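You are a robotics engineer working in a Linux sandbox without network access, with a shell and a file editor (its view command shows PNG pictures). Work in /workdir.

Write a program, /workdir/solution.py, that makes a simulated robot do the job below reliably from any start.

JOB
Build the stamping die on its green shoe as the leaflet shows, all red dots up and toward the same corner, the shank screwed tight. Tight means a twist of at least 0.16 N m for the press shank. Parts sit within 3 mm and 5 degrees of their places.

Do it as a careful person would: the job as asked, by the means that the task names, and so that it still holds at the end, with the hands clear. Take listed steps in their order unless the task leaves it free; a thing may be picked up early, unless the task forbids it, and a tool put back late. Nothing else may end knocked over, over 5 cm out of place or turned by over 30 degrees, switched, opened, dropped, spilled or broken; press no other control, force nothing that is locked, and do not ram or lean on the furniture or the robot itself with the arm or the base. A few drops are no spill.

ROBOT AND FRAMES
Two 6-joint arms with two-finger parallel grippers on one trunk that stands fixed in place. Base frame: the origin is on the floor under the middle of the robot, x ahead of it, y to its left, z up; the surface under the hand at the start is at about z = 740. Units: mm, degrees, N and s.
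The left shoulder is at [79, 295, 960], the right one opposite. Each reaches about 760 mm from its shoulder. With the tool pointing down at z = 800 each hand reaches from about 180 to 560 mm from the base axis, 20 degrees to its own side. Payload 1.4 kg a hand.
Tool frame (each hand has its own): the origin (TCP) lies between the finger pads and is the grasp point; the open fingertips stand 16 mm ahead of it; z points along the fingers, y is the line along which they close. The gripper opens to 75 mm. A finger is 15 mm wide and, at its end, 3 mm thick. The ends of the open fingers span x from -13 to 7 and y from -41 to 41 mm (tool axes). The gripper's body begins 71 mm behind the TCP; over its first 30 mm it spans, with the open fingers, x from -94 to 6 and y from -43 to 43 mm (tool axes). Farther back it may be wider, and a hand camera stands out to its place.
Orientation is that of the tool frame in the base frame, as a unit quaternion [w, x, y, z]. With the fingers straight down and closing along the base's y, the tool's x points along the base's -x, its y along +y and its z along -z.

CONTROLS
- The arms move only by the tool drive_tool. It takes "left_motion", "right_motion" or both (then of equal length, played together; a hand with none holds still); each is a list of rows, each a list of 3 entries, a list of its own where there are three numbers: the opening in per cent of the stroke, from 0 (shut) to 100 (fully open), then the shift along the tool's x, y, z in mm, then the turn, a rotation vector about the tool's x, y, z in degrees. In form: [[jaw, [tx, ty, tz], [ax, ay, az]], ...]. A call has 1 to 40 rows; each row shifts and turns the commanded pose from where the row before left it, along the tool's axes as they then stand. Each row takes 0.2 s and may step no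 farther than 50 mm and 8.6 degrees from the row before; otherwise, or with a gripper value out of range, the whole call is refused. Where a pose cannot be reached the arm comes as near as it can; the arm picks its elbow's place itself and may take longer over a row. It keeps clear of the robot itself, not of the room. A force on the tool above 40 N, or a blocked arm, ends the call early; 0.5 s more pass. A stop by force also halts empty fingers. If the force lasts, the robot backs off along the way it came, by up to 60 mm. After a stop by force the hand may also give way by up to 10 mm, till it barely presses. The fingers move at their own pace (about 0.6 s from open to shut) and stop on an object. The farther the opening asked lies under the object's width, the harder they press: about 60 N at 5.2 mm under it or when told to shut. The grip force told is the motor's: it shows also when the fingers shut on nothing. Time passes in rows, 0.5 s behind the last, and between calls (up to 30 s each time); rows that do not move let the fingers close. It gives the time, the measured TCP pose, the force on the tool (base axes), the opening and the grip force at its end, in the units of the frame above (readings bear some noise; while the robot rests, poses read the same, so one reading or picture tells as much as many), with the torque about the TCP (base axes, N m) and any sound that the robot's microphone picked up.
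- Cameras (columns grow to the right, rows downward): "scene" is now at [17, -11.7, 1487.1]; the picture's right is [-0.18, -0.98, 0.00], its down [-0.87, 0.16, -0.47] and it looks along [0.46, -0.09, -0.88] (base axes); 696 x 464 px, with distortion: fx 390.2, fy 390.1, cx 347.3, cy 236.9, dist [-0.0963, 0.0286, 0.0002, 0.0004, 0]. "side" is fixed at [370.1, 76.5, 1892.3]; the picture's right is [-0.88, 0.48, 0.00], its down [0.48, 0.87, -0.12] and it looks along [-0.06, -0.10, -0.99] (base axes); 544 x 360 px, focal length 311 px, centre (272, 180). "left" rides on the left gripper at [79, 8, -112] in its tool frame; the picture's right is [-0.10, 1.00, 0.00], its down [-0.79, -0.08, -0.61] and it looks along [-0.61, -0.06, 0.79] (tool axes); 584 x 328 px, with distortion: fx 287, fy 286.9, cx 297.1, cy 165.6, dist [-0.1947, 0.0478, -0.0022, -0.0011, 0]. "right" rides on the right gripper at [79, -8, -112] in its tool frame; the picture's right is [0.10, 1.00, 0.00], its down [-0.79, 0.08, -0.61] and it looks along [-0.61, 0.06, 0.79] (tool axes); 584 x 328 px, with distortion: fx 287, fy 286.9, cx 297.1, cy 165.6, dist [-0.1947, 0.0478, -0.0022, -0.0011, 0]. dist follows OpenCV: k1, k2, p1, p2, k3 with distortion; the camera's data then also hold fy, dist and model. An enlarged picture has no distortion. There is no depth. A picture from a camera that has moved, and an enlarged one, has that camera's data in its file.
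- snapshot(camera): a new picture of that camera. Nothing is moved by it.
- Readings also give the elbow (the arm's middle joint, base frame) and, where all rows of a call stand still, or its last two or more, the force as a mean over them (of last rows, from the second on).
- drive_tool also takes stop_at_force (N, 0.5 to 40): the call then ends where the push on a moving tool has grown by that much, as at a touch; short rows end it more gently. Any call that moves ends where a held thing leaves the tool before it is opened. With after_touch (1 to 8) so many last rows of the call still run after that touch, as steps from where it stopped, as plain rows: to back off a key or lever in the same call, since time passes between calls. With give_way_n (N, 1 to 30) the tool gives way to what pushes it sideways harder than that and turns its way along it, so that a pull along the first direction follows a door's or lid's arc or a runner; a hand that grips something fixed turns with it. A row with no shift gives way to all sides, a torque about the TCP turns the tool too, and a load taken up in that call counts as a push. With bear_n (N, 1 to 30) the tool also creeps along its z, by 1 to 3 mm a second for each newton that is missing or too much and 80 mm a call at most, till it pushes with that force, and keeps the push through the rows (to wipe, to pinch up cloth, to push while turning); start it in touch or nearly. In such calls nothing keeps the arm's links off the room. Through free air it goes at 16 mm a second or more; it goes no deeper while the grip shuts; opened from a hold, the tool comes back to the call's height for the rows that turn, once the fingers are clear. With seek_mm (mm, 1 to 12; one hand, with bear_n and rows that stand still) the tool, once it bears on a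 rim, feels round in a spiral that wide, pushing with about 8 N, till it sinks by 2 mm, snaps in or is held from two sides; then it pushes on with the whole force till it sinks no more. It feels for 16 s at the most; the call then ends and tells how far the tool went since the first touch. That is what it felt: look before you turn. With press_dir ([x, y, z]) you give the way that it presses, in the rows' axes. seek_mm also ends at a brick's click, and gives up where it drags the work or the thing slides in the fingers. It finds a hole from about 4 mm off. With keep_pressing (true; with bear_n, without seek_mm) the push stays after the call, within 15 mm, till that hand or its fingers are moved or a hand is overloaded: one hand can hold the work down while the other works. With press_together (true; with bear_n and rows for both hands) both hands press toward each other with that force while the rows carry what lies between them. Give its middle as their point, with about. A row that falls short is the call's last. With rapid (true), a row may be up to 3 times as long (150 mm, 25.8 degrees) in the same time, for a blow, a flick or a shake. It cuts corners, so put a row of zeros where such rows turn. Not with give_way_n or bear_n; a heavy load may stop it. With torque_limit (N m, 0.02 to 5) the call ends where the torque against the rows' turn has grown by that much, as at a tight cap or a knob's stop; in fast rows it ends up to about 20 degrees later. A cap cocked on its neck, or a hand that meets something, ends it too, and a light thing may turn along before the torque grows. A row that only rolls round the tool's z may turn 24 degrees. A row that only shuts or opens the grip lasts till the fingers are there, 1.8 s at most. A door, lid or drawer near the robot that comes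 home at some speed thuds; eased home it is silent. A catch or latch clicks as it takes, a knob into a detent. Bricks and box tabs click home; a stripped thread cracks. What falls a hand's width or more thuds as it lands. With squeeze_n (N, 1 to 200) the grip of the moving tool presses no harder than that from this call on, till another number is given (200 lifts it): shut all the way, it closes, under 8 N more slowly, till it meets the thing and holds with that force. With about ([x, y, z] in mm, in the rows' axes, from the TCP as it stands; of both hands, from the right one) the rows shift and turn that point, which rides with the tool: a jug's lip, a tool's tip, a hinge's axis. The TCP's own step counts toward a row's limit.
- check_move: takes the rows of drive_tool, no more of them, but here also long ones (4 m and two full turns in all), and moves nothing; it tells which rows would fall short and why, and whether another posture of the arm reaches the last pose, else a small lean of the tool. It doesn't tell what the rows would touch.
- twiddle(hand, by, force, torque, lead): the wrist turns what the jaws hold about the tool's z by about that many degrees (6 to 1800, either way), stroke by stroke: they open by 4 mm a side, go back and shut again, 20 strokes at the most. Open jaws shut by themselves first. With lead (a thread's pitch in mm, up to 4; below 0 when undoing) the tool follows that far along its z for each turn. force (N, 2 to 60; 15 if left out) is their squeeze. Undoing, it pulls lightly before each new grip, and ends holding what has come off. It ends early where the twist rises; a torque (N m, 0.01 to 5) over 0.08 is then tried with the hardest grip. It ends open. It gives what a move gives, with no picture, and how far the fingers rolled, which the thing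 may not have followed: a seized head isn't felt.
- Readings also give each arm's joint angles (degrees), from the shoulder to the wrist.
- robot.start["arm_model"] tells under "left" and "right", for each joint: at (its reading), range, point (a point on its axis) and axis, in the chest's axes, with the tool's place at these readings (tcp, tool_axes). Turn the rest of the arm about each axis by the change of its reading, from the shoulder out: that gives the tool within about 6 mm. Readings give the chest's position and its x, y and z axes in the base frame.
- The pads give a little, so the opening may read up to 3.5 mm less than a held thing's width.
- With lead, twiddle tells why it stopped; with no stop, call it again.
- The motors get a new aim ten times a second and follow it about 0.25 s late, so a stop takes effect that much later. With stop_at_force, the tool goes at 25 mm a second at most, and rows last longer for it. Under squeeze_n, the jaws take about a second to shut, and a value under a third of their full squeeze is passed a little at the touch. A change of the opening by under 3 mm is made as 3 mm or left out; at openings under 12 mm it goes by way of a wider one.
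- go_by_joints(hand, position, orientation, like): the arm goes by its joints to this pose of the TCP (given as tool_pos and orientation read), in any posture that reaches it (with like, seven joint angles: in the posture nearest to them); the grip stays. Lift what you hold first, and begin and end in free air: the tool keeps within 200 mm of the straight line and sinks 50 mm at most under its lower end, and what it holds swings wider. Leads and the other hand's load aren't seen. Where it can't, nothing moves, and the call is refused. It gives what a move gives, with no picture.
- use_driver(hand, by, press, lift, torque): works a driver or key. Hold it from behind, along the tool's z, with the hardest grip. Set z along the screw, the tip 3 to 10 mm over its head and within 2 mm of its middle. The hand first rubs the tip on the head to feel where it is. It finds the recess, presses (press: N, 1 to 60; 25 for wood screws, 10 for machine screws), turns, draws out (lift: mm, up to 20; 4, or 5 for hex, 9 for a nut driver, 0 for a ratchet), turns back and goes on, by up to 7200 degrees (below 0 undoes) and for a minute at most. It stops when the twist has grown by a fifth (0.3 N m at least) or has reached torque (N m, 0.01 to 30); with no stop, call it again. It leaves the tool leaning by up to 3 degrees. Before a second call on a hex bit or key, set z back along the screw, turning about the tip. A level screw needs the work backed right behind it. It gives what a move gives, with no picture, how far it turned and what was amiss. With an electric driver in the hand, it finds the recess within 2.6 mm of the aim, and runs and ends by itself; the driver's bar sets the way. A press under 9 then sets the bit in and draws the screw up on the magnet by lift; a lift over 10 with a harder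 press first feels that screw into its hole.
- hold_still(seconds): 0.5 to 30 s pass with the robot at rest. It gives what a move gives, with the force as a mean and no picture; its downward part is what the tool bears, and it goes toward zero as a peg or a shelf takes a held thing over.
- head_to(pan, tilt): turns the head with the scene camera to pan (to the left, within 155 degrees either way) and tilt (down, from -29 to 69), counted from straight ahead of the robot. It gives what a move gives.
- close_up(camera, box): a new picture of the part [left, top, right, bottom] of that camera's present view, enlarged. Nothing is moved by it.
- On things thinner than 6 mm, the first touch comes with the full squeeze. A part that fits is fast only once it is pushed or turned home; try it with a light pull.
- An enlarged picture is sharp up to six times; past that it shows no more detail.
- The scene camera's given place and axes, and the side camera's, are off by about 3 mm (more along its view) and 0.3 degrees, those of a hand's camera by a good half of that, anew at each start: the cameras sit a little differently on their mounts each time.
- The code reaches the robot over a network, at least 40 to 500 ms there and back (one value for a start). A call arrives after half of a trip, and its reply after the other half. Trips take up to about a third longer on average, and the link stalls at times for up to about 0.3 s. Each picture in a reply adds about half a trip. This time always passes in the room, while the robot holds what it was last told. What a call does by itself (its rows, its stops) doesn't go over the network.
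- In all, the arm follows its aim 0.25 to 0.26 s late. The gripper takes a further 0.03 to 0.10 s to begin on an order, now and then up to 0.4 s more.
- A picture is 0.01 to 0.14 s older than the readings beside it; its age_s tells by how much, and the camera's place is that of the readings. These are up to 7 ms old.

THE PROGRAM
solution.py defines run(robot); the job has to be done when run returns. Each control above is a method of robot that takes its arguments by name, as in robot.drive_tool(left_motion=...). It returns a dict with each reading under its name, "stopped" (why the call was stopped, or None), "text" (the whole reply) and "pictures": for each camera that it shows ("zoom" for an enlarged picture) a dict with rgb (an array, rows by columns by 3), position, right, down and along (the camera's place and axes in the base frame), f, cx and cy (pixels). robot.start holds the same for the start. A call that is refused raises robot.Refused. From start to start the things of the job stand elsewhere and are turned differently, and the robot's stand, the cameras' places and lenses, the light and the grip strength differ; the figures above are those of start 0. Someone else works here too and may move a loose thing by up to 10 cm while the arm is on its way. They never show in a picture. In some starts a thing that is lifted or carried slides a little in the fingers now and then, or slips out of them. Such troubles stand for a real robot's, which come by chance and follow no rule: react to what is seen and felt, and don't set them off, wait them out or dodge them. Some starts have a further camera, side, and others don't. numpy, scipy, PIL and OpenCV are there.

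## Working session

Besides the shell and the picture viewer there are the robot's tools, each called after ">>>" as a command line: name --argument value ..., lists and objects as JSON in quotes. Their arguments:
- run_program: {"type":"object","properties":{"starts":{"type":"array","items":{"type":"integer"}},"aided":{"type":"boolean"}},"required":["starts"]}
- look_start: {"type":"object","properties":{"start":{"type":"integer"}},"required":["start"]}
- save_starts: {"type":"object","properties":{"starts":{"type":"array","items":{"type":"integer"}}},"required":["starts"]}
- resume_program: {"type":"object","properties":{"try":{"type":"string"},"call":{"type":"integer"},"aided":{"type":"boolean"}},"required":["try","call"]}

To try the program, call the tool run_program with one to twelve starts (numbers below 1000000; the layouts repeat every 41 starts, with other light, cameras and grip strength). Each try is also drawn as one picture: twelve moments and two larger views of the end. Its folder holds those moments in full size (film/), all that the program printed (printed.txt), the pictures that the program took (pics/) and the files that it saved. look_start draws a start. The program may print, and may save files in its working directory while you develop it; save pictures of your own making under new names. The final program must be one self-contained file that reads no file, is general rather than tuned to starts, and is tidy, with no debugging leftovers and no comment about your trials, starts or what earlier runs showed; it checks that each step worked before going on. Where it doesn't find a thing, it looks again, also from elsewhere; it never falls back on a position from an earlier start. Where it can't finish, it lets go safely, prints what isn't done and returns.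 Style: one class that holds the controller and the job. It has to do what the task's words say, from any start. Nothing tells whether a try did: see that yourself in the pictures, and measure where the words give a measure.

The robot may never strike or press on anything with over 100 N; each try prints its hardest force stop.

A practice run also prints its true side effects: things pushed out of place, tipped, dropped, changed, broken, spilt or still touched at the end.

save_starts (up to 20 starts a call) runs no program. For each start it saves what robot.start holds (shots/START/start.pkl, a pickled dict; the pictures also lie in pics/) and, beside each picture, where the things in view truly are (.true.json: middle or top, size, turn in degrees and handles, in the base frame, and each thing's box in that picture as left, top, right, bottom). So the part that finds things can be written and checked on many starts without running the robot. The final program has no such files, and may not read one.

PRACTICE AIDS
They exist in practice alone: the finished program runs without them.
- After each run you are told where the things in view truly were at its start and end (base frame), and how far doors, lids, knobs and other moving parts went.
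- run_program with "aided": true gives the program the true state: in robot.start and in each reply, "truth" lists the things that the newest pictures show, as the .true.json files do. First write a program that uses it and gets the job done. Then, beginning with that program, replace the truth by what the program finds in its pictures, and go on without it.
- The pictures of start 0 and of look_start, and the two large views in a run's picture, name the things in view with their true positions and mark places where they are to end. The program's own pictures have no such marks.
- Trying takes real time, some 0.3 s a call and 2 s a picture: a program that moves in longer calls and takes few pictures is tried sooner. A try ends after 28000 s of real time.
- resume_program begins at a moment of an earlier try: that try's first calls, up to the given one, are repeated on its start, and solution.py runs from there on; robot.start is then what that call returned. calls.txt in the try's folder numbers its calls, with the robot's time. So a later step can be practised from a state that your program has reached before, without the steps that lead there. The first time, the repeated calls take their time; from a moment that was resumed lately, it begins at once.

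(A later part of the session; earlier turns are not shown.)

```bash
cd /workdir && cat src/f_builder.py | head -520
```

```text
# ------------------------------------------------------------------------------------ job

# Kind, what it is aimed at, its seat there, and how far it goes in from the first touch.
STEPS = [
    ("insert", "shoe", (0, 0, 14), 10),
    ("guide", "shoe", (0, -29, 24), 10),
    ("guide", "shoe", (0, 29, 24), 10),
    ("pillar", "shoe", (-58, 0, 6), 18),
    ("pillar", "shoe", (58, 0, 6), 18),
    ("stripper", "shoe", (0, 0, 38), 80),
    ("spring", "shoe", (-58, 0, 46), 72),
    ("spring", "shoe", (58, 0, 46), 72),
    ("punch plate", "shoe", (0, 0, 78), 40),
    ("round punch", "punch plate", (-16, 0, -37), 49),
    ("square punch", "punch plate", (12, 0, -37), 49),
    ("top plate", "shoe", (0, 0, 90), 28),
    ("shank", "top plate", (0, 0, 11), 7),
]
IN_FINGERS = spread((0.8, 0.3, 0.8), (0.4, 1.2, 0.4))
SLIPPED = spread((3, 0.4, 3), (0.7, 5, 0.7))
IN_BLOCK = spread((1, 1, 0.1), (0.5, 0.5, 1))
# Where the hands look for what the head can't see: first along the robot's mount, then farther out.
SEARCH_POINTS = [(210, -330), (210, -100), (210, -560), (210, 180), (400, -600), (430, -350), (430, -100),
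                 (430, 200), (620, -500), (620, -250)]
GOOD_FIT = 0.55
PITCH = 1.5
SEATED, TIGHT = 0.15, 0.28              # the twists in N m at which the shank's run-in and its tightening end


class Setback(Exception):
    """A step didn't work out; the scene has to be looked at again."""


class DieBuilder:
    def __init__(self, robot):
        self.robot, self.reply = robot, robot.start
        self.lenses = robot.start["pictures"]
        self.arms = [Arm(name, robot.start) for name in ("right", "left")]
        self.right, self.left = self.arms
        self.things, self.missing, self.failures = [], [], []
        for kind in WAYS:
            self.missing += [Frame(np.eye(4), kind=kind) for _ in range(1 + (kind in ("guide", "pillar", "spring")))]
        named = {thing.kind: thing for thing in self.missing}
        self.shoe, self.shank = named["shoe"], named["shank"]
        self.places = [Place(kind, named[host], seat, depth) for kind, host, seat, depth in STEPS]
        self.stand = Place("shank", named["rest"], (0, 0, 3), 7)
        for part, x in zip(self.missing[-3:], (-75, -25, 25)):
            part.place = Place(part.kind, named["block"], (x, 0, 6), 24)
            part.put(named["block"], part.place.T, IN_BLOCK)
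        self.ground = []                     # where things have stood, so where there is table
        self.attempt, self.unsure, self.straightenings = None, True, 0
        self.random = np.random.default_rng(0)
        self.mount = Frame(np.eye(4), kind="mount")
        self.take(robot.start)
        for arm in self.arms:
            arm.aim = arm.q
            arm.camera.T = inv(arm.forward(arm.q)) @ camera_pose(self.lenses[arm.name])

    # ---------------------------------------------------------------- moving

    def take(self, reply):
        self.reply = reply
        for arm in self.arms:
            arm.read(reply)
        return reply

    def drive(self, arm, rows, **options):
        """Plays rows of shift and turn.  Tells whether they ran to their end."""
        motion = [[arm.jaw / 0.75, list(row[:3]), list(row[3:] / DEG)] for row in rows]
        self.take(self.robot.drive_tool(**{arm.name + "_motion": motion}, **options))
        if self.reply["stopped"]:
            arm.aim = arm.q
        if arm.held and arm.jaw == 0 and arm.gap < arm.width - 5:
            part, arm.held = arm.held, None
            self.lose(part)
            raise Setback(f"the {part.kind} slipped out of the fingers")
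        if "out of reach" in self.reply["text"] and norm(self.lag(arm)) > 10:
            arm.aim = arm.q
            raise Setback("the arm can't get there")
        return not self.reply["stopped"]

    def set_jaw(self, arm, gap, **options):
        arm.jaw = float(gap)
        self.drive(arm, [np.zeros(6)], **options)

    def follow(self, arm, path, speed, **options):
        """Moves along a dense path of joint readings, easing in and out."""
        poses = arm.forward(path)
        turning = Rotation.from_matrix(poses[1:, :3, :3] @ poses[:-1, :3, :3].transpose(0, 2, 1)).magnitude()
        effort = np.max([np.linalg.norm(np.diff(poses[:, :3, 3], axis=0), axis=1) / (0.2 * speed),
                         turning / (min(7, speed / 8) * DEG), np.abs(np.diff(path, axis=0)).max(1) / (8 * DEG)], 0)
        progress = np.r_[0, np.cumsum(effort + 1e-6)]
        count = int(np.ceil(progress[-1] + min(3, 2 * progress[-1])))
        pace = np.minimum(np.minimum(np.arange(count), np.arange(count)[::-1]) + 1, 4)
        marks = np.r_[0, np.cumsum(pace)] / pace.sum() * progress[-1]
        poses = arm.forward(np.transpose([np.interp(marks, progress, joint) for joint in path.T]))
        rows = [offset(np.eye(4), step) for step in inv(poses[:-1]) @ poses[1:]]
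        arm.aim = path[-1]
        return all(self.drive(arm, rows[k:k + 40], **options) for k in range(0, count, 40))

    def lag(self, arm):
        """How far the tool is from where it was last sent."""
        return arm.tool.T[:3, 3] - arm.placed(arm.aim)[:3, 3]

    def slide(self, arm, goal, speed=60, pressing=False, **options):
        """Moves the tool on a straight line; while it is `pressing`, from where it was last told to be."""
        start = arm.aim if pressing else arm.q
        T = arm.placed(start)
        step = offset(T, goal)
        path, room = arm.solve(np.array([moved(T, s * step) for s in np.linspace(0, 1, 12)]))
        if room[-1] < -3:
            raise Setback("out of reach")
        return self.follow(arm, path, speed, **options)

    def clearance(self, arm, path, gaps, ignore=(), load=None):
        """For each set of joint readings, the free space round the hand, the forearm and the load."""
        balls = hand = hand_balls(*gaps)
        if load is not None:
            points = apply(load.T, load.shape.edges[::3, :3])
            balls = np.vstack([balls, np.c_[points, np.abs(load.shape.edges[::3, 6])]])
        joints = apply(arm.stand(arm.errors), arm.joints_at(path + arm.errors[:6]))
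        forearm = np.stack([joints[:, 2] + s * (joints[:, 1] - joints[:, 2]) for s in (0, 0.2, 0.4, 0.6)], 1)
        points = np.concatenate([apply(arm.placed(path), balls[:, :3]), forearm], 1)
        radii = np.r_[balls[:, 3], np.full(4, 50)]
        free = np.minimum(points[..., 2] - TABLE - radii, 40)
        reach = radii.max() + 40
        least, most = points.min((0, 1)) - reach, points.max((0, 1)) + reach
        for body in (*self.things, self.mount):
            if body is load or body in ignore:
                continue
            low, high = body.extent()
            if (low < most).all() and (high > least).all():
                near = (np.abs(points - (low + high) / 2) - (high - low) / 2).max(-1) - radii < free
                distance = body.shape.distance(apply(inv(body.world()), points[near]))
                free[near] = np.minimum(free[near], distance - np.broadcast_to(radii, near.shape)[near])
        read = apply(arm.forward(path), hand[:, :3])
        return np.minimum(free.min(1), (KEEP_OUT.distance(read) - hand[:, 3]).min(1))

    def lifted(self, arm, q, height):
        """The joint readings with the tool at this height at least, drawn in or out if it has to be."""
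        T = arm.placed(q)
        if height <= T[2, 3]:
            return q
        inward = (arm.base - T[:3, 3]) * [1, 1, 0]
        shifts = [inward / norm(inward) * s + Z * (height - T[2, 3]) for s in (0, 15, -15, 30, -30, 60, -60, 100)]
        options, room = arm.solve(np.array([pose(shift) @ T for shift in shifts]))
        options = np.clip(options, *(arm.limits + [4 * DEG, -4 * DEG]).T)
        free = self.clearance(arm, options, (round(arm.gap),), load=arm.held)
        return options[np.argmax(np.minimum(room, 4) + 3 * np.minimum(free, 2))]

    def travel(self, arm, goal):
        """Goes to these joint readings over the things on the table."""
        gaps = (round(arm.gap), round(max(arm.gap, arm.jaw)))
        floor = min(arm.placed(q)[2, 3] for q in (arm.q, goal))
        best = (-np.inf, None)
        for height in np.arange(floor if arm.held else max(floor, TABLE + 160), TABLE + 340, 25):
            corners = [arm.q, self.lifted(arm, arm.q, height), self.lifted(arm, goal, height), goal]
            path = np.vstack([np.linspace(a, b, int(np.abs(b - a).max() / (1.5 * DEG)) + 2)
                              for a, b in zip(corners, corners[1:])])
            free = self.clearance(arm, path, gaps, load=arm.held)
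            gone = np.r_[0, np.cumsum(np.linalg.norm(np.diff(arm.placed(path)[:, :3, 3], axis=0), axis=1))]
            near_ends = np.minimum(free[0] + 0.2 * gone, free[-1] + 0.2 * (gone[-1] - gone)) - 2
            wanted = np.minimum(35 if arm.held else 25, near_ends)
            best = max(best, ((free - wanted).min(), path), key=lambda option: option[0])
            if best[0] >= 0:
                break
        if not self.follow(arm, best[1], 170 if arm.held else 220):
            raise Setback("stopped on the way")

    def park(self, arm):
        rest = np.array([85 * arm.side, -10, 25, 70, 0, 0]) * DEG
        if np.abs(arm.q - rest).max() > 4 * DEG:
            self.travel(arm, rest)

    # --------------------------------------------------------------- looking

    def close_up(self, name, rays, most):
        """An enlarged picture of all that lies in these directions from a camera, as x and y over z."""
        lens = self.lenses[name]
        size = np.array(lens["rgb"].shape[1::-1])
        rays = np.clip(rays, -1.4, 1.4)
        square = np.minimum((rays ** 2).sum(1, keepdims=True), 2)
        k1, k2 = lens.get("dist", (0, 0))[:2]
        pixels = rays * (1 + k1 * square + k2 * square ** 2) * lens["f"] + [lens["cx"], lens["cy"]]
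        low, high = np.clip(pixels.min(0), 0, size), np.clip(pixels.max(0), 0, size)
        half = size / 2 * np.clip(((high - low) / size).max(), 1 / most, 1)
        middle = np.clip((low + high) / 2, half, size - half)
        box = [int(v) for v in (*(middle - half), *(middle + half))]
        return self.robot.close_up(camera=name, box=box)["pictures"]["zoom"]

    def overview(self):
        """The head camera's view of the table, put together from enlarged pictures."""
        f, centre = 1000, np.array([1000, 620])
        canvas = np.zeros((1240, 2000, 3), np.uint8)
        for way in itertools.product((-0.62, 0, 0.62), (-0.38, 0, 0.38)):
            tile = self.close_up("scene", way + np.outer((-1, 1), (0.33, 0.21)), 6)
            scale = f / tile["f"]
            warp = np.c_[scale * np.eye(2), centre - scale * np.array([tile["cx"], tile["cy"]])]
            cv2.warpAffine(tile["rgb"], warp, canvas.shape[1::-1], canvas, borderMode=cv2.BORDER_TRANSPARENT)
        picture = dict(rgb=canvas, f=f, cx=centre[0], cy=centre[1])
        return View(picture, Frame(camera_pose(tile)), [self.mount, *self.things])

    def vantage(self, arm, point, height):
        """Goes to where the hand's camera has a free view of a point from this height."""
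        poses = []
        for yaw, tilt in itertools.product(np.arange(0, 360, 15) * DEG, np.arange(-30, 31, 10) * DEG):
            R = rot(Z * yaw) @ rot(Y * (np.pi + tilt))
            ray = R @ (-0.42, 0, 0.91)
            poses.append(pose(point + ray * height / ray[2] - R @ LENS, R))
        poses = np.array(poses)
        cost = self.strain(arm, poses, np.full(len(poses), 75), 0, 0, None, room=20)
        cost += 20 * ((apply(poses, LENS[None])[:, 0, 0] < 190) | (poses[:, 2, 3] < TABLE + 130))
        cost += np.abs(arm.solve(poses)[0] - arm.q).max(1) / 6
        if cost.min() < 20:
            arm.jaw = 75.0
            self.travel(arm, arm.solve(poses[np.argmin(cost)])[0])
        return cost.min() < 20

    def hand_view(self, arm, points):
        arm.fingers.shape = hand_shape(arm.gap)
        local = apply(inv(arm.camera.world()), points)
        picture = self.close_up(arm.name, local[:, :2] / np.maximum(local[:, 2:], 1), 3)
        return View(picture, arm.camera, [arm.fingers, self.mount, *self.things])

    def find_fingers(self, arm):
        """Measures where the hand's camera sits, by the outline of the open fingers."""
        view = self.hand_view(arm, apply(arm.tool.T, list(itertools.product((-40, 8), (-50, 50), (-30, 20)))))
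        view.blockers, arm.fingers.shape.solids = [], []
        start = arm.camera.T
        if view.search([arm.fingers], arm.camera) < 0.5:
            arm.camera.T = start

    def measure_hold(self, view, part):
        """Fits the held part, also where it has slid or swung in the fingers.  Returns how well it fits."""
        view.refine(view.visible_edges([part]), [part], [part.seat], (4, 3, 3))
        steady, fit = part.T, view.support(view.visible_edges([part]))
        part.T, part.cov = part.seat, SLIPPED
        found = view.search([part], part)
        if max(fit, found) < GOOD_FIT + 0.1:
            near, down = part.T, -part.parent.T[2, :3] * [1, 0, 1]
            slips = itertools.product(np.arange(0, part.shape.sizes[2] / 2, 8), np.arange(-60, 61, 15) * DEG)
            far = view.search_among(part, [turn(Y, swing) @ pose(slide * down) @ part.seat for slide, swing in slips])
            if far > max(fit + 0.07, found + 0.07, GOOD_FIT):
                found, part.seat = far, part.T
            else:
                part.T = near
        if found < fit + 0.07:
            part.T, part.cov, found = steady, IN_FINGERS, fit
        # The part's size in the picture tells little of its distance, so that rests on how it was gripped.
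        information = view.refine(view.visible_edges([part]), [part], [part.seat], (3,))
        ray = apply(part.T, part.shape.middle) - view.camera.T[:3, 3]
        doubt = np.r_[ray * 0.25 / part.shape.sizes[:2].max(), 0, 0, 0]
        keep = np.linalg.inv(np.eye(6) + information @ np.outer(doubt, doubt))
        pull = np.linalg.solve(part.cov, offset(part.seat, part.T))
        part.T = moved(part.T, np.linalg.solve(keep @ information + np.linalg.inv(part.cov), keep @ pull - pull))
        part.cov, change = IN_FINGERS, offset(part.seat, part.T)
        if found < GOOD_FIT:
            part.T = part.seat
        elif change @ np.linalg.solve(IN_FINGERS, change) > 16:
            part.seat = part.T
        return found

    def sees_hold(self, arm):
        return self.measure_hold(self.hand_view(arm, arm.held.corners(20)), arm.held) >= GOOD_FIT

    def look(self, arm, subject, focus=None, guesses=()):
        """Measures a thing with all that it stands in or on, the held part and the tool in one picture.
        Returns the view if the thing is made out, near its last pose or one of the `guesses`."""
        arm.expect()
        tool, held, anchor = arm.tool, arm.held, subject.parent or subject
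        carry = np.vstack([tool.jacobian(anchor.T[None, :3, 3])[0], np.eye(6)[3:]])
        own, wide = anchor.cov, anchor.cov + carry @ tool.cov @ carry.T
        margin = 4 + 2.5 * np.sqrt(np.diag(wide)[:3].max()) + 15 * (anchor is not subject)
        points = [(focus or subject).corners(margin)] + ([held.corners(4)] if held else [])
        view = self.hand_view(arm, np.vstack(points + [apply(anchor.T @ T, subject.shape.middle) for T in guesses]))
        if held and self.measure_hold(view, held) < GOOD_FIT:
            raise Setback(f"the {held.kind} can't be made out in the fingers")
        bodies = self.riders(anchor)
        free = [tool, *bodies]
        before = [frame.T for frame in free]
        prior = [frame.T if frame.seat is None else frame.seat for frame in free]
        anchor.cov = wide
        fit = view.search(bodies, anchor)
        anchor.cov = own
        self.note("fit", fit)
        if fit > 0.45 and anchor is not subject:
            fit = view.search_among(subject, guesses) if guesses else view.search([subject], subject, 3)
            if guesses:
                prior[free.index(subject)] = subject.T
        self.note("fit", fit)
        if fit < GOOD_FIT - 0.05:
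            for frame, T in zip(free, before):
                frame.T = T
            return None
        information = view.refine(view.visible_edges(bodies), free, prior, (3, 5, 3, 3))
        posterior = np.linalg.inv(information + block_diag(*[np.linalg.inv(frame.cov) for frame in free]))
        arm.learn(posterior[:6, :6])
        k = 6 * free.index(anchor)
        anchor.cov = posterior[k:k + 6, k:k + 6] + spread((1, 1, 0.03), (0.01, 0.01, 0.5))
        return view

    # ------------------------------------------------------------- surveying

    def find(self, kind):
        return [thing for thing in self.things if thing.kind == kind]

    def riders(self, root):
        """A thing, and then all that stands in or on it."""
        return [root] + [body for body in self.things + self.missing if body.parent is root]

    def lose(self, thing):
        if thing.place:
            thing.place.taken = False
        thing.T, thing.parent, thing.seat = thing.world(), None, None
        for body in self.riders(thing):
            self.things.remove(body)
            self.missing.append(body)

    def regain(self, thing):
        for body in self.riders(thing):
            self.missing.remove(body)
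            self.things.append(body)

    def seek(self, view, doubt, wanted):
        """Looks for missing things on the table in one picture.  Returns those that it finds."""
        found = []
        for root in sorted(wanted, key=lambda thing: list(WAYS).index(thing.kind)):
            if root.parent is not None:
                continue
            bodies, fits = self.riders(root), []
            for tilt in WAYS[root.kind]:
                if not fits or fits[0][0] < 0.72:
                    fits.append((view.locate(bodies, tilt, doubt) - 0.1 * bool(fits), root.T))
            score, root.T = max(fits, key=lambda fit: fit[0])
            self.note("seek", root.kind, score, root.middle())
            if score > 0.54:
                root.cov, root.place = ON_TABLE, None
                self.regain(root)
                view.blockers += bodies
                found.append(root)
        return found

    def survey(self):
        """Sees that each thing is still where it was, and finds those that aren't."""
        for arm in self.arms:
            self.park(arm)
        view = self.overview()
        for root in [thing for thing in self.things if thing.parent is None]:
            bodies, before, root.cov = self.riders(root), root.T, 2 * ON_TABLE
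            if view.share_in_sight(bodies) > 0.7 and view.confirm(bodies, 4) < 0.5:
                root.T = before
                self.lose(root)
        view.blockers = [self.mount, *self.things]
        self.seek(view, 0, [thing for thing in self.missing if not thing.place])
        for part in [thing for thing in self.things if thing.parent and not thing.built_in]:
            if view.support(view.visible_edges([part])) < 0.35:
                self.lose(part)
        for part in [thing for thing in self.missing if thing.place and thing.place.parent in self.things]:
            self.wake(self.right)
            if self.vantage(self.right, part.place.world()[:3, 3] + Z * part.shape.sizes[2] / 2, 230):
                self.regain(part)
                self.settle(self.right, part, np.arange(0, part.place.depth + 5, 5))
        view.blockers = [self.mount, *self.things]
        self.seek(view, 0, self.missing)
        for point in SEARCH_POINTS:
            arm = self.left if point[1] > 0 else self.right
            if any(thing.kind != "leaflet" for thing in self.missing):
                self.wake(arm)
                self.search_round(arm, np.array([*point, TABLE]))
        self.ground += [thing.corners()[:, :2] for thing in self.things if thing.kind != "leaflet"]

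    def search_round(self, arm, point):
        if not self.vantage(arm, point, 320):
            return
        view = self.hand_view(arm, point + np.array([(-150, 0, 0), (150, 0, 0), (0, -150, 0), (0, 150, 0)]))
        for thing in self.seek(view, spread((2, 2, 6), (1.5, 1.5, 0)), self.missing):
            thing.cov = spread((10, 10, 0.2), (0.05, 0.05, 4))
            if not self.look(arm, thing):
                self.lose(thing)

    def wake(self, arm):
        """Makes room for an arm.  Before its first work, it learns its errors by looking at two large things."""
        for other in self.arms:
            if other is not arm:
                self.park(other)
        large = [thing for thing in self.things if thing.parent is None and 150 < thing.shape.sizes[0] < 250]
        for thing in sorted(large, key=lambda thing: norm(thing.middle() - arm.base - 300 * X)):
            if arm.looks < 2 and self.vantage(arm, thing.middle(), 280):
                self.look(arm, thing)

    # -------------------------------------------------------------- planning

    def strain(self, arm, poses, widths, lift, margin, part, careful=True, room=0.6):
        """What it costs to have the tool at each pose and `lift` above it; infinite where it can't be."""
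        cost = np.full(len(poses), np.inf)
        tilt = np.arccos(np.clip(-poses[:, 2, 2], -1, 1)) / DEG
        index = np.flatnonzero((tilt < 62) & (np.abs(poses[:, 2, 1]) < 0.14))
        if len(index):
            q, spare = arm.solve(poses[index])
            spare = np.minimum(spare, arm.solve(raised(poses[index], lift))[1])
            index, q, spare = index[spare > 2], q[spare > 2], spare[spare > 2]
            cost[index] = (tilt[index] / 40) ** 2 + 3 * np.maximum(1 - spare / 14, 0) ** 2
            for T in self.failures:
                cost[index] += 2 * np.exp(-(((poses[index] - T) / [0.4, 0.4, 0.4, 25]) ** 2).sum((1, 2)))
            for width in set(widths[index]) if careful else ():
                same = widths[index] == width
                free = self.clearance(arm, q[same], (width, opening(width, margin)), [part])
                cost[index[same]] += np.where(free > room, 2 * np.maximum(1 - free / 3, 0) ** 2, np.inf)
        return cost

    def grip_costs(self, arm, part, T, lift, margin, careful=True, among=None):
        """For each grip on the part at pose T: its least cost, and the part's like pose that has it."""
        holds, widths = grips(part.kind)[:2]
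        alike = T @ np.array(HOLDS[part.kind][1])
        index = np.arange(len(holds)) if among is None else np.flatnonzero(among)
        poses = (alike[None] @ holds[index, None]).reshape(-1, 4, 4)
        costs = np.full((len(holds), len(alike)), np.inf)
        costs[index] = self.strain(arm, poses, np.repeat(widths[index], len(alike)), lift, margin, part,
                                   careful).reshape(-1, len(alike))
        return costs.min(1), alike[costs.argmin(1)]

    def blindness(self, arm, place, T, grip, width):
        """The cost of how little the hand's camera would see of a place, with its part at T in this grip."""
        bodies, lens = self.riders(place.root()), self.lenses[arm.name]
        fingers = Frame(T @ grip)
        fingers.shape = hand_shape(width)
        blank = dict(lens, rgb=np.ones_like(lens["rgb"]), f=0.93 * lens["f"])
        view = View(blank, Frame(fingers.T @ arm.camera.T), [fingers, Frame(T, kind=place.kind)])
        seen = sum(map(len, view.visible_edges(bodies).values()))
        return 6 * max(0, 1 - seen / min(70, len(bodies[0].shape.edges) / 4)) ** 2

    def plan(self, arm, part, start, goal, place=None):
        """The cheapest way to bring a part from one pose to another, on the table or in a place, in one grip."""
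        holds, widths, costs, unseen = grips(part.kind)
        lift = 15 + place.depth if place else 15
        picking, starts = self.grip_costs(arm, part, start, 50, 5)
        placing, goals = self.grip_costs(arm, part, goal, lift, 3, among=np.isfinite(picking))
        total = costs + picking + placing + (10 * unseen if place else 0)
        unchecked = np.full(len(total), place is not None)
        while unchecked[k := np.argmin(total)] and np.isfinite(total[k]):
            total[k] += self.blindness(arm, place, raised(goals[k], lift - 6), holds[k], widths[k])
            unchecked[k] = False
        return SimpleNamespace(cost=total[k], arm=arm, part=part, grip=holds[k], width=widths[k],
                               start=starts[k], goal=goals[k])

    def free_spots(self, part, count=300):
        """Poses on the table, clear of all other things, in which the part could be set down."""
        ways = [part.shape.resting(tilt) for tilt in WAYS[part.kind]]
        ways = [T for T in ways if -0.3 < T[2, 2] - part.world()[2, 2] < 1.3] or ways[:1]
        outline = part.shape.edges[::2, :3]
        found = []
        for k in range(3000):
            T = turn(Z, self.random.uniform(0, 2 * np.pi)) @ ways[k % len(ways)]
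            T[:2, 3] = self.random.uniform((220, -600), (560, 200))
            found.append(T)
        points = apply(np.array(found), outline)
        rim = ConvexHull(np.vstack(self.ground)).equations
        free = -(points[..., :2] @ rim[:, :2].T + rim[:, 2]).max((1, 2)) + 25
        for body in self.things:
            if body is not part:
                low, high = body.extent()
                near = np.flatnonzero((free > 15) & (points.min(1) < high + 15).all(1) & (points.max(1) > low - 15).all(1))
                free[near] = body.shape.distance(apply(inv(body.world()), points[near])).min(1, initial=np.inf)
        return np.array(found)[free > 15][:count]

    def plan_relay(self, part, place):
        """The cheapest move to a free spot from which the right hand can take the part on to its place."""
        costs, unseen = grips(part.kind)[2:]
        spots, goal = self.free_spots(part), place.world()

        def rough(arm, known):
            among = known <= min(np.sort(known)[min(len(known) - 1, 70)], 99)
            return np.array([(known + self.grip_costs(arm, part, T, 50, 5, False, among)[0]).min() for T in spots])

        onward = rough(self.right, costs + 10 * unseen + self.grip_costs(self.right, part, goal, place.depth + 15, 3)[0])
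        stuck = 25 - 5 * spots[:, 2, 2]
        options = []
        for arm in self.arms:
            total = rough(arm, costs + self.grip_costs(arm, part, part.world(), 50, 5)[0]) + np.minimum(onward, stuck)
            total += np.linalg.norm(spots[:, :3, 3] - part.world()[:3, 3], axis=1) / 1000 + 0.5 * (arm is self.left)
            options += [(cost, arm, T) for cost, T in zip(total, spots) if np.isfinite(cost)]
        best = None
        for k, (estimate, arm, T) in enumerate(sorted(options, key=lambda option: option[0])[:25]):
            if best and best.cost < estimate + 0.5 + 0.2 * k:
                break
            plan = self.plan(arm, part, part.world(), T)
            plan.cost += min(self.plan(self.right, part, T, goal, place).cost, 25 - 5 * T[2, 2])
            best = min(best or plan, plan, key=lambda option: option.cost)
        return best

    # -------------------------------------------------------------- handling

    def grip_pose(self, plan, height=0):
        return raised(plan.part.world() @ plan.grip, height)

    def sight(self, arm, part):
        """Looks at a part that is about to be taken, and sees that its dot is where it should be."""
        view = self.look(arm, part)
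        if not view or view.lacks_dot(part):
            self.lose(part.parent if part.parent and not self.look(arm, part.parent) else part)
            raise Setback(f"the {part.kind} isn't where it was")

    def reach_for(self, plan):
        """Brings the open fingers down round a part."""
        arm, part = plan.arm, plan.part
        alike = inv(part.world()) @ plan.start
        part.T, part.seat = part.T @ alike, None if part.seat is None else part.seat @ alike
        self.attempt = self.grip_pose(plan)
        rim = part.extent()[1][2] - apply(self.attempt, hand_balls(plan.width)[:6, :3])[:, 2].min()
        arm.expect()
        hover = self.attempt[2, 3] + rim + 15 + 2.5 * np.sqrt(arm.tool.cov[2, 2])
        arm.jaw = 75.0
        self.travel(arm, self.lifted(arm, arm.solve(self.attempt)[0], hover))
        self.sight(arm, part)
        arm.jaw = opening(plan.width, 6)
        for _ in range(3):
            self.slide(arm, self.grip_pose(plan, rim + 6))
            self.sight(arm, part)
            if norm(offset(arm.tool.T, self.grip_pose(plan))[:2]) < 2:
```

```bash
cd /workdir && cat src/f_builder.py | sed -n 520,920p
```

```text
            if norm(offset(arm.tool.T, self.grip_pose(plan))[:2]) < 2:
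                break
        if not self.slide(arm, self.grip_pose(plan), stop_at_force=15):
            raise Setback(f"the fingers met something at the {part.kind}")

    def grasp(self, plan):
        """Centres the fingers on the part between them and shuts them."""
        arm, part = plan.arm, plan.part
        for _ in range(3):
            if not self.look(arm, part) or norm(offset(arm.tool.T, self.grip_pose(plan)) * [0.7, 0.7, 1, 30, 30, 30]) < 1.2:
                break
            self.slide(arm, self.grip_pose(plan))
        arm.width = plan.width - 1
        self.set_jaw(arm, 0)
        if abs(arm.gap - arm.width) > 3:
            raise Setback(f"the fingers missed the {part.kind}")
        miss = offset(inv(plan.grip), inv(arm.tool.T) @ part.world()) * [1, 0, 1, 0, 1, 0]
        arm.origin, arm.pickup = copy.copy(part), arm.tool.T
        if part.place:
            part.place.taken = False
        part.put(arm.tool, moved(inv(plan.grip), miss), IN_FINGERS)
        arm.held = part

    def pick(self, plan):
        self.wake(plan.arm)
        self.reach_for(plan)
        self.grasp(plan)

    def lift(self, arm):
        """Lifts the gripped part, and puts it back at once if it doesn't come along as it should."""
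        part, gripped = arm.held, arm.held.T
        self.slide(arm, raised(arm.tool.T, 40))
        if not self.sees_hold(arm) or np.abs(apply(inv(gripped) @ part.T, part.shape.edges[:, :3])
                                             - part.shape.edges[:, :3]).max() > 7:
            self.lay_back(arm)
            raise Setback(f"the {part.kind} slid in the fingers")

    def carry(self, arm, goal):
        """Takes the held part to a pose, and sees how it sits in the fingers before it comes down to it."""
        part = arm.held
        T = goal @ inv(part.T)
        self.travel(arm, self.lifted(arm, arm.solve(T)[0], T[2, 3] + part.shape.sizes[2] / 4))
        if not self.sees_hold(arm) or arm.solve(goal @ inv(part.T))[1] < 0:
            raise Setback(f"the {part.kind} has moved in the fingers")
        self.travel(arm, arm.solve(goal @ inv(part.T))[0])

    def let_go(self, arm):
        """Opens the fingers and draws them up off the part."""
        part, arm.held = arm.held, None
        part.T, part.parent, part.seat, part.cov = part.world(), None, None, ON_TABLE
        self.set_jaw(arm, opening(arm.width, 4))
        self.slide(arm, raised(arm.tool.T, 35))

    def lower(self, arm, reach):
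        """Goes down by this much at most, till what is held stands on something."""
        floor = arm.tool.T[2, 3] - reach
        for _ in range(4):
            if self.slide(arm, raised(arm.tool.T, floor - arm.tool.T[2, 3]), stop_at_force=6):
                return
            height = arm.tool.T[2, 3]
            self.slide(arm, raised(arm.tool.T, -3.5))
            if arm.tool.T[2, 3] > height - 1.7:
                return

    def set_down(self, arm, goal):
        part = arm.held
        self.carry(arm, raised(goal, 16))
        self.lower(arm, 36)
        self.let_go(arm)
        part.T, part.place = pose((*part.T[:2, 3], goal[2, 3]), goal[:3, :3]), None
        self.sight(arm, part)

    def lay_back(self, arm):
        """From over the spot where it was taken, lowers the held part by feel and lets it go."""
        part, origin = arm.held, arm.origin
        self.lower(arm, arm.tool.T[2, 3] - arm.pickup[2, 3] + 4)
        self.let_go(arm)
        part.T, part.place = origin.T, origin.place
        if origin.parent:
            part.put(origin.parent, origin.T, IN_BLOCK)

    def put_back(self, arm):
        """Frees the hand: a part that is half in stays there, any other goes back to where it came from."""
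        part, home = arm.held, arm.origin.place
        if part.place and norm(part.place.error(part)[:3]) < part.place.depth - 1:
            self.let_go(arm)
            self.lose(part)
        elif home and home.parent in self.things and self.sees_hold(arm):
            arm.origin.place = None
            home.T = nearest_like(part.kind, home.T, arm.origin.T)
            self.approach(arm, home)
            self.enter(arm, home)
            self.push_home(arm, home)
        else:
            self.travel(arm, arm.solve(raised(arm.pickup, 50))[0])
            self.lay_back(arm)

    def wiggle(self, arm, pivot, shift, tilt):
        """Circles the held part in a widening spiral, by shifting it and by tilting it about the pivot."""
        start = arm.placed(arm.aim)
        poses = []
        for k, size in enumerate(np.r_[np.linspace(0, 1, 30), 0.6, 0.3, 0]):
            way = size * np.array([np.cos(k * 0.9), np.sin(k * 0.9), 0])
            poses.append(pose(shift * way) @ turn(way * tilt + Z * size * np.sin(k * 0.55), DEG, pivot) @ start)
        poses = arm.forward(arm.solve(np.array(poses))[0])
        self.drive(arm, [offset(np.eye(4), step) for step in inv(poses[:-1]) @ poses[1:]])

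    def misfit(self, arm, place):
        """Looks at the held part and its place; returns the shift and the turn from that place to the part."""
        if not (self.look(arm, place.parent, place) or self.look(arm, place.root())):
            raise Setback(f"the seat of the {place.kind} can't be made out")
        self.note("error", place.error(arm.held))
        return place.error(arm.held)

    def over(self, arm, place, height):
        """The pose of the tool that has the held part this high over its place."""
        return raised(place.world(), height) @ inv(arm.held.T)

    def approach(self, arm, place):
        """Carries the held part over its place."""
        self.attempt = self.over(arm, place, 0)
        self.carry(arm, raised(place.world(), place.depth + 15))
        if not self.look(arm, place.root()):
            raise Setback(f"the {place.root().kind} isn't where it was")
        arm.held.place = place

    def line_up(self, arm, place):
        for _ in range(4):
            self.slide(arm, self.over(arm, place, place.depth + 3))
            error = self.misfit(arm, place)
            if norm(error[:2]) < 1.0 and norm(error[3:]) < 1.0 * DEG:
                return

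    def enter(self, arm, place):
        """Lines the held part up over its place and feels it in."""
        for _ in range(5):
            self.line_up(arm, place)
            self.slide(arm, self.over(arm, place, place.depth - 4), 20)
            if self.lag(arm)[2] > 1.6:
                self.wiggle(arm, place.world()[:3, 3], 2.2, 0)
            if self.lag(arm)[2] < 1.6 or self.misfit(arm, place)[2] < place.depth - 1.2:
                return
            self.slide(arm, raised(arm.placed(arm.aim), 8), pressing=True)
        raise Setback(f"the {place.kind} doesn't go in")

    def push_home(self, arm, place):
        """Takes the held part down to its seat, lets it go and sees that it stays there."""
        part, last = arm.held, np.inf
        for _ in range(8):
            self.slide(arm, self.over(arm, place, -3), 40, pressing=True, stop_at_force=9)
            height = self.misfit(arm, place)[2]
            if height < 2.5:
                break
            if height > place.depth - 2:
                self.slide(arm, raised(arm.placed(arm.aim), 8), pressing=True)
                self.enter(arm, place)
            elif height > last - 1.5:
                self.wiggle(arm, place.world()[:3, 3] + Z * (place.depth - 5), 0.5, 2)
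            last = height
        else:
            raise Setback(f"the {part.kind} doesn't go down")
        self.let_go(arm)
        if not self.settle(arm, part, [0]):
            raise Setback(f"the {part.kind} isn't down in its place")

    def settle(self, arm, part, heights):
        """Looks for a part at these heights over the place where it was let go.  Tells whether it is down."""
        place, root = part.place, part.place.root()
        guesses = [inv(root.T) @ raised(place.world(), height) for height in heights]
        part.put(root, guesses[0], spread((0.5, 0.5, 3), (1.5, 1.5, 1)))
        if not self.look(arm, part, place, guesses if len(guesses) > 1 else ()):
            self.lose(part)
            return False
        self.note("error", place.error(part))
        play = 0.5 + part.T[2, 3] / 100
        part.cov = spread((play, play, 0.3), (0.3, 0.3, play))
        place.taken = place.error(part)[2] < 3.5
        part.built_in = place.taken and root is self.shoe
        if not place.taken:
            part.seat = part.T
        return place.taken

    def bring(self, place):
        """Takes a loose part to its place, or to a spot on the table from which it can be taken there.
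        Tells whether the place is filled."""
        if place.taken:
            return True
        goal, arm = place.world(), self.right
        loose = [part for part in self.find(place.kind) if not part.built_in]
        if not loose or place.parent not in self.things:
            raise Setback(f"the {place.parent.kind if loose else place.kind} can't be found")
        half_in = [part for part in loose if part.place is place and norm(place.error(part)[:2]) < 5]
        plan = min((self.plan(arm, part, part.world(), goal, place) for part in half_in or loose),
                   key=lambda plan: plan.cost)
        relay = self.plan_relay(plan.part, place) if plan.cost > 3 and not half_in else None
        self.note("plan", place.kind, plan.cost, relay and (relay.cost, relay.arm.name, relay.goal[:3, 3]))
        if relay and relay.cost + 1.5 < plan.cost:
            self.pick(relay)
            self.lift(relay.arm)
            self.set_down(relay.arm, relay.goal)
            return False
        if not np.isfinite(plan.cost):
            raise Setback(f"the {place.kind} can't be reached")
        if half_in:
            plan.goal = nearest_like(place.kind, goal, plan.start)
        place.T = inv(place.parent.world()) @ plan.goal
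        self.pick(plan)
        if not half_in:
            self.lift(arm)
            self.approach(arm, place)
            self.enter(arm, place)
        self.push_home(arm, place)
        return True

    # -------------------------------------------------------------- screwing

    def plan_stroke(self, place, started):
        """The grip for a long and easy clockwise stroke on the shank in its place, and where the stroke begins."""
        arm, shank = self.right, self.shank
        holds, widths, costs, unseen = grips("shank")
        alike = raised(place.world(), 3) @ np.array(ANY_TURN)
        poses = (alike[None] @ holds[:, None]).reshape(-1, 4, 4)
        strain = self.strain(arm, poses, np.full(len(poses), widths[0]), 20, 6, shank).reshape(len(holds), -1)
        picking, starts = self.grip_costs(arm, shank, shank.world(), 50, 5)
        options = []
        for count in range(2, 13):
            worst = np.max([np.roll(strain, k, 1) for k in range(count + 1)], 0)
            total = worst + (costs + (0 if started else picking + 10 * unseen))[:, None] + 14 / count
            k, first = np.unravel_index(np.argmin(total), total.shape)
            start = nearest_like("shank", shank.world(), alike[first]) if started else starts[k]
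            options.append(SimpleNamespace(cost=total[k, first], arm=arm, part=shank, grip=holds[k], width=widths[k],
                                           start=start, goal=raised(alike[first], -3), sweep=count * 15 * DEG))
        return min(options, key=lambda option: option.cost)

    def swing(self, arm, place, angle, sink=0, speed=100, pressing=False, **options):
        """Turns the tool about the upright axis of a place.  Tells whether nothing stopped it."""
        T, axis = arm.placed(arm.aim if pressing else arm.q), place.world()[:3, 3]
        poses = [raised(turn(Z, s * angle, axis) @ T, -s * sink) for s in np.linspace(0, 1, 40)]
        return self.follow(arm, arm.solve(np.array(poses))[0], speed, **options)

    def swing_back(self, arm, place):
        """Takes the tool back to where the strokes begin."""
        self.swing(arm, place, (np.pi / 2 - place.error(self.shank)[5]) % (2 * np.pi) - np.pi / 2)

    def catch_thread(self, arm, place, sweep):
        """Presses the held shank into the mouth of its hole and turns it, till a light pull shows that it holds."""
        for attempt in range(4):
            self.line_up(arm, place)
            self.slide(arm, self.over(arm, place, place.depth - 4), 20)
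            if attempt or self.misfit(arm, place)[2] > place.depth:
                self.wiggle(arm, place.world()[:3, 3], 1.5 + attempt, 0)
            self.swing(arm, place, -sweep, 0.5, pressing=True, torque_limit=TIGHT)
            self.slide(arm, raised(arm.tool.T, 4), 20, pressing=True)
            if self.misfit(arm, place)[2] < place.depth + 0.8:
                self.slide(arm, raised(arm.placed(arm.aim), -4), 20, pressing=True)
                self.misfit(arm, place)
                return
            self.slide(arm, raised(arm.tool.T, 4))
            self.swing_back(arm, place)
        raise Setback("the shank's thread doesn't catch")

    def regrip(self, plan, place):
        """Opens the fingers round the shank, goes back to where the strokes begin and grips it again."""
        arm, shank, root = plan.arm, self.shank, place.root()
        height, arm.held = place.error(shank)[2], None
        shank.put(root, inv(root.T) @ shank.world(), spread((0.7, 0.7, 0.7), (1, 1, 1)))
        self.set_jaw(arm, opening(plan.width, 6))
        self.swing_back(arm, place)
        shank.put(root, inv(root.T) @ raised(place.world(), height), shank.cov)
        self.sight(arm, shank)
        self.grasp(plan)

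    def run_in(self, plan, place):
        """Turns the shank down stroke by stroke till its collar meets the plate, and then tightens it slowly."""
        arm, turned = plan.arm, 0
        for _ in range(int(place.depth / PITCH * 2 * np.pi / plan.sweep) + 8):
            self.regrip(plan, place)
            ran = self.swing(arm, place, -plan.sweep, 1.5 + plan.sweep / 4, torque_limit=SEATED)
            error = self.misfit(arm, place)
            turned += abs(error[5])
            if not ran:
                self.regrip(plan, place)
                ran = self.swing(arm, place, -min(plan.sweep, 40 * DEG), 1, 12, torque_limit=TIGHT)
                twist = self.reply[arm.name + "_wrist_torque"][2]
                if (not ran or twist > TIGHT + 0.1) and self.misfit(arm, place)[2] < 1.5:
                    return
            if error[2] > place.depth - 1.5 and turned > 4 * np.pi:
                break
        raise Setback("the shank doesn't go down")

    def screw_in(self, place):
        """Stands the shank in its rest, or from there screws it into the top plate.  Tells whether it is tight."""
        arm, shank = self.right, self.shank
        started = shank.place is place and shank in self.things
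        if not started and not self.stand.taken:
            self.bring(self.stand)
            return False
        plan = self.plan_stroke(place, started)
        self.note("plan stroke", plan.cost, plan.sweep / DEG, np.degrees(np.arccos(-(plan.goal @ plan.grip)[2, 2])))
        if not np.isfinite(plan.cost):
            raise Setback("the shank can't be turned")
        place.T = inv(place.parent.world()) @ plan.goal
        self.pick(plan)
        if not started:
            self.lift(arm)
            self.approach(arm, place)
            self.catch_thread(arm, place, plan.sweep)
        self.run_in(plan, place)
        self.let_go(arm)
        return self.settle(arm, shank, [0])

    def straighten(self, place):
        """Sets the top plate square over the shoe, since the tightening leans the pillars.  Tells whether it was."""
        def is_square(error, limit):
            return norm(error[:2]) < limit and abs(error[5]) < limit * DEG

        arm, plate = self.right, self.shank.place.parent
        if plate not in self.things:
            raise Setback("the top plate can't be found")
        self.vantage(arm, plate.middle(), 200)
        self.sight(arm, plate)
        self.note("error", place.error(plate))
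        if is_square(place.error(plate), 1.2 + 0.3 * self.straightenings):
            return True
        self.straightenings += 1
        plan = self.plan(arm, plate, plate.world(), place.world(), place)
        if not np.isfinite(plan.cost):
            raise Setback("the top plate can't be reached")
        place.T = inv(self.shoe.T) @ nearest_like(plate.kind, place.world(), plan.start)
        self.pick(plan)
        for _ in range(4):
            self.slide(arm, self.over(arm, place, place.error(plate)[2] - 0.5), 20)
            if is_square(self.misfit(arm, place), 0.6):
                break
        self.let_go(arm)
        self.settle(arm, plate, [0])
        return False

    # ------------------------------------------------------------- the whole

    def free_hands(self):
        for arm in self.arms:
            if arm.held:
                self.put_back(arm)
            elif arm.jaw == 0:
                self.set_jaw(arm, opening(arm.width, 4))

    def persist(self, work, place):
        """Works at a place till that is done, with a fresh look round after each setback.  Tells whether it is."""
        for _ in range(10):
            try:
                if self.unsure:
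                    self.free_hands()
                    self.survey()
                    self.unsure = False
                if work(place):
                    return True
            except (Setback, self.robot.Refused) as trouble:
                print(f"Setback: {trouble}.")
                self.note("SETBACK", trouble)
                self.failures += [] if self.attempt is None else [self.attempt]
                self.attempt, self.unsure = None, True
        return False

    def withdraw(self):
        """Lets go of what is still held and takes both hands clear of the work."""
        for _ in range(3):
            try:
                self.free_hands()
                for arm in self.arms:
                    self.park(arm)
                return
            except (Setback, self.robot.Refused) as trouble:
                print(f"Setback: {trouble}.")

    def build(self):
        for arm in self.arms:
            self.find_fingers(arm)
        self.take(self.robot.head_to(pan=-8, tilt=55))
        *stack, top, shank = self.places
        steps = [(f"set in the {place.kind}", self.bring, place) for place in (*stack, top)]
        steps += [("screw the shank tight", self.screw_in, shank), ("square up the stack", self.straighten, top)]
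        while steps and self.persist(*steps[0][1:]):
            steps.pop(0)
        self.withdraw()
        print("Not done: " + ", ".join(step[0] for step in steps) + "." if steps else "The die is built.")

    def note(self, *what):
        pass


def camera_pose(picture):
    axes = np.transpose([picture["right"], picture["down"], picture["along"]])
    return pose(picture["position"], Rotation.from_matrix(axes).as_matrix())


def run(robot):
    DieBuilder(robot).build()
```

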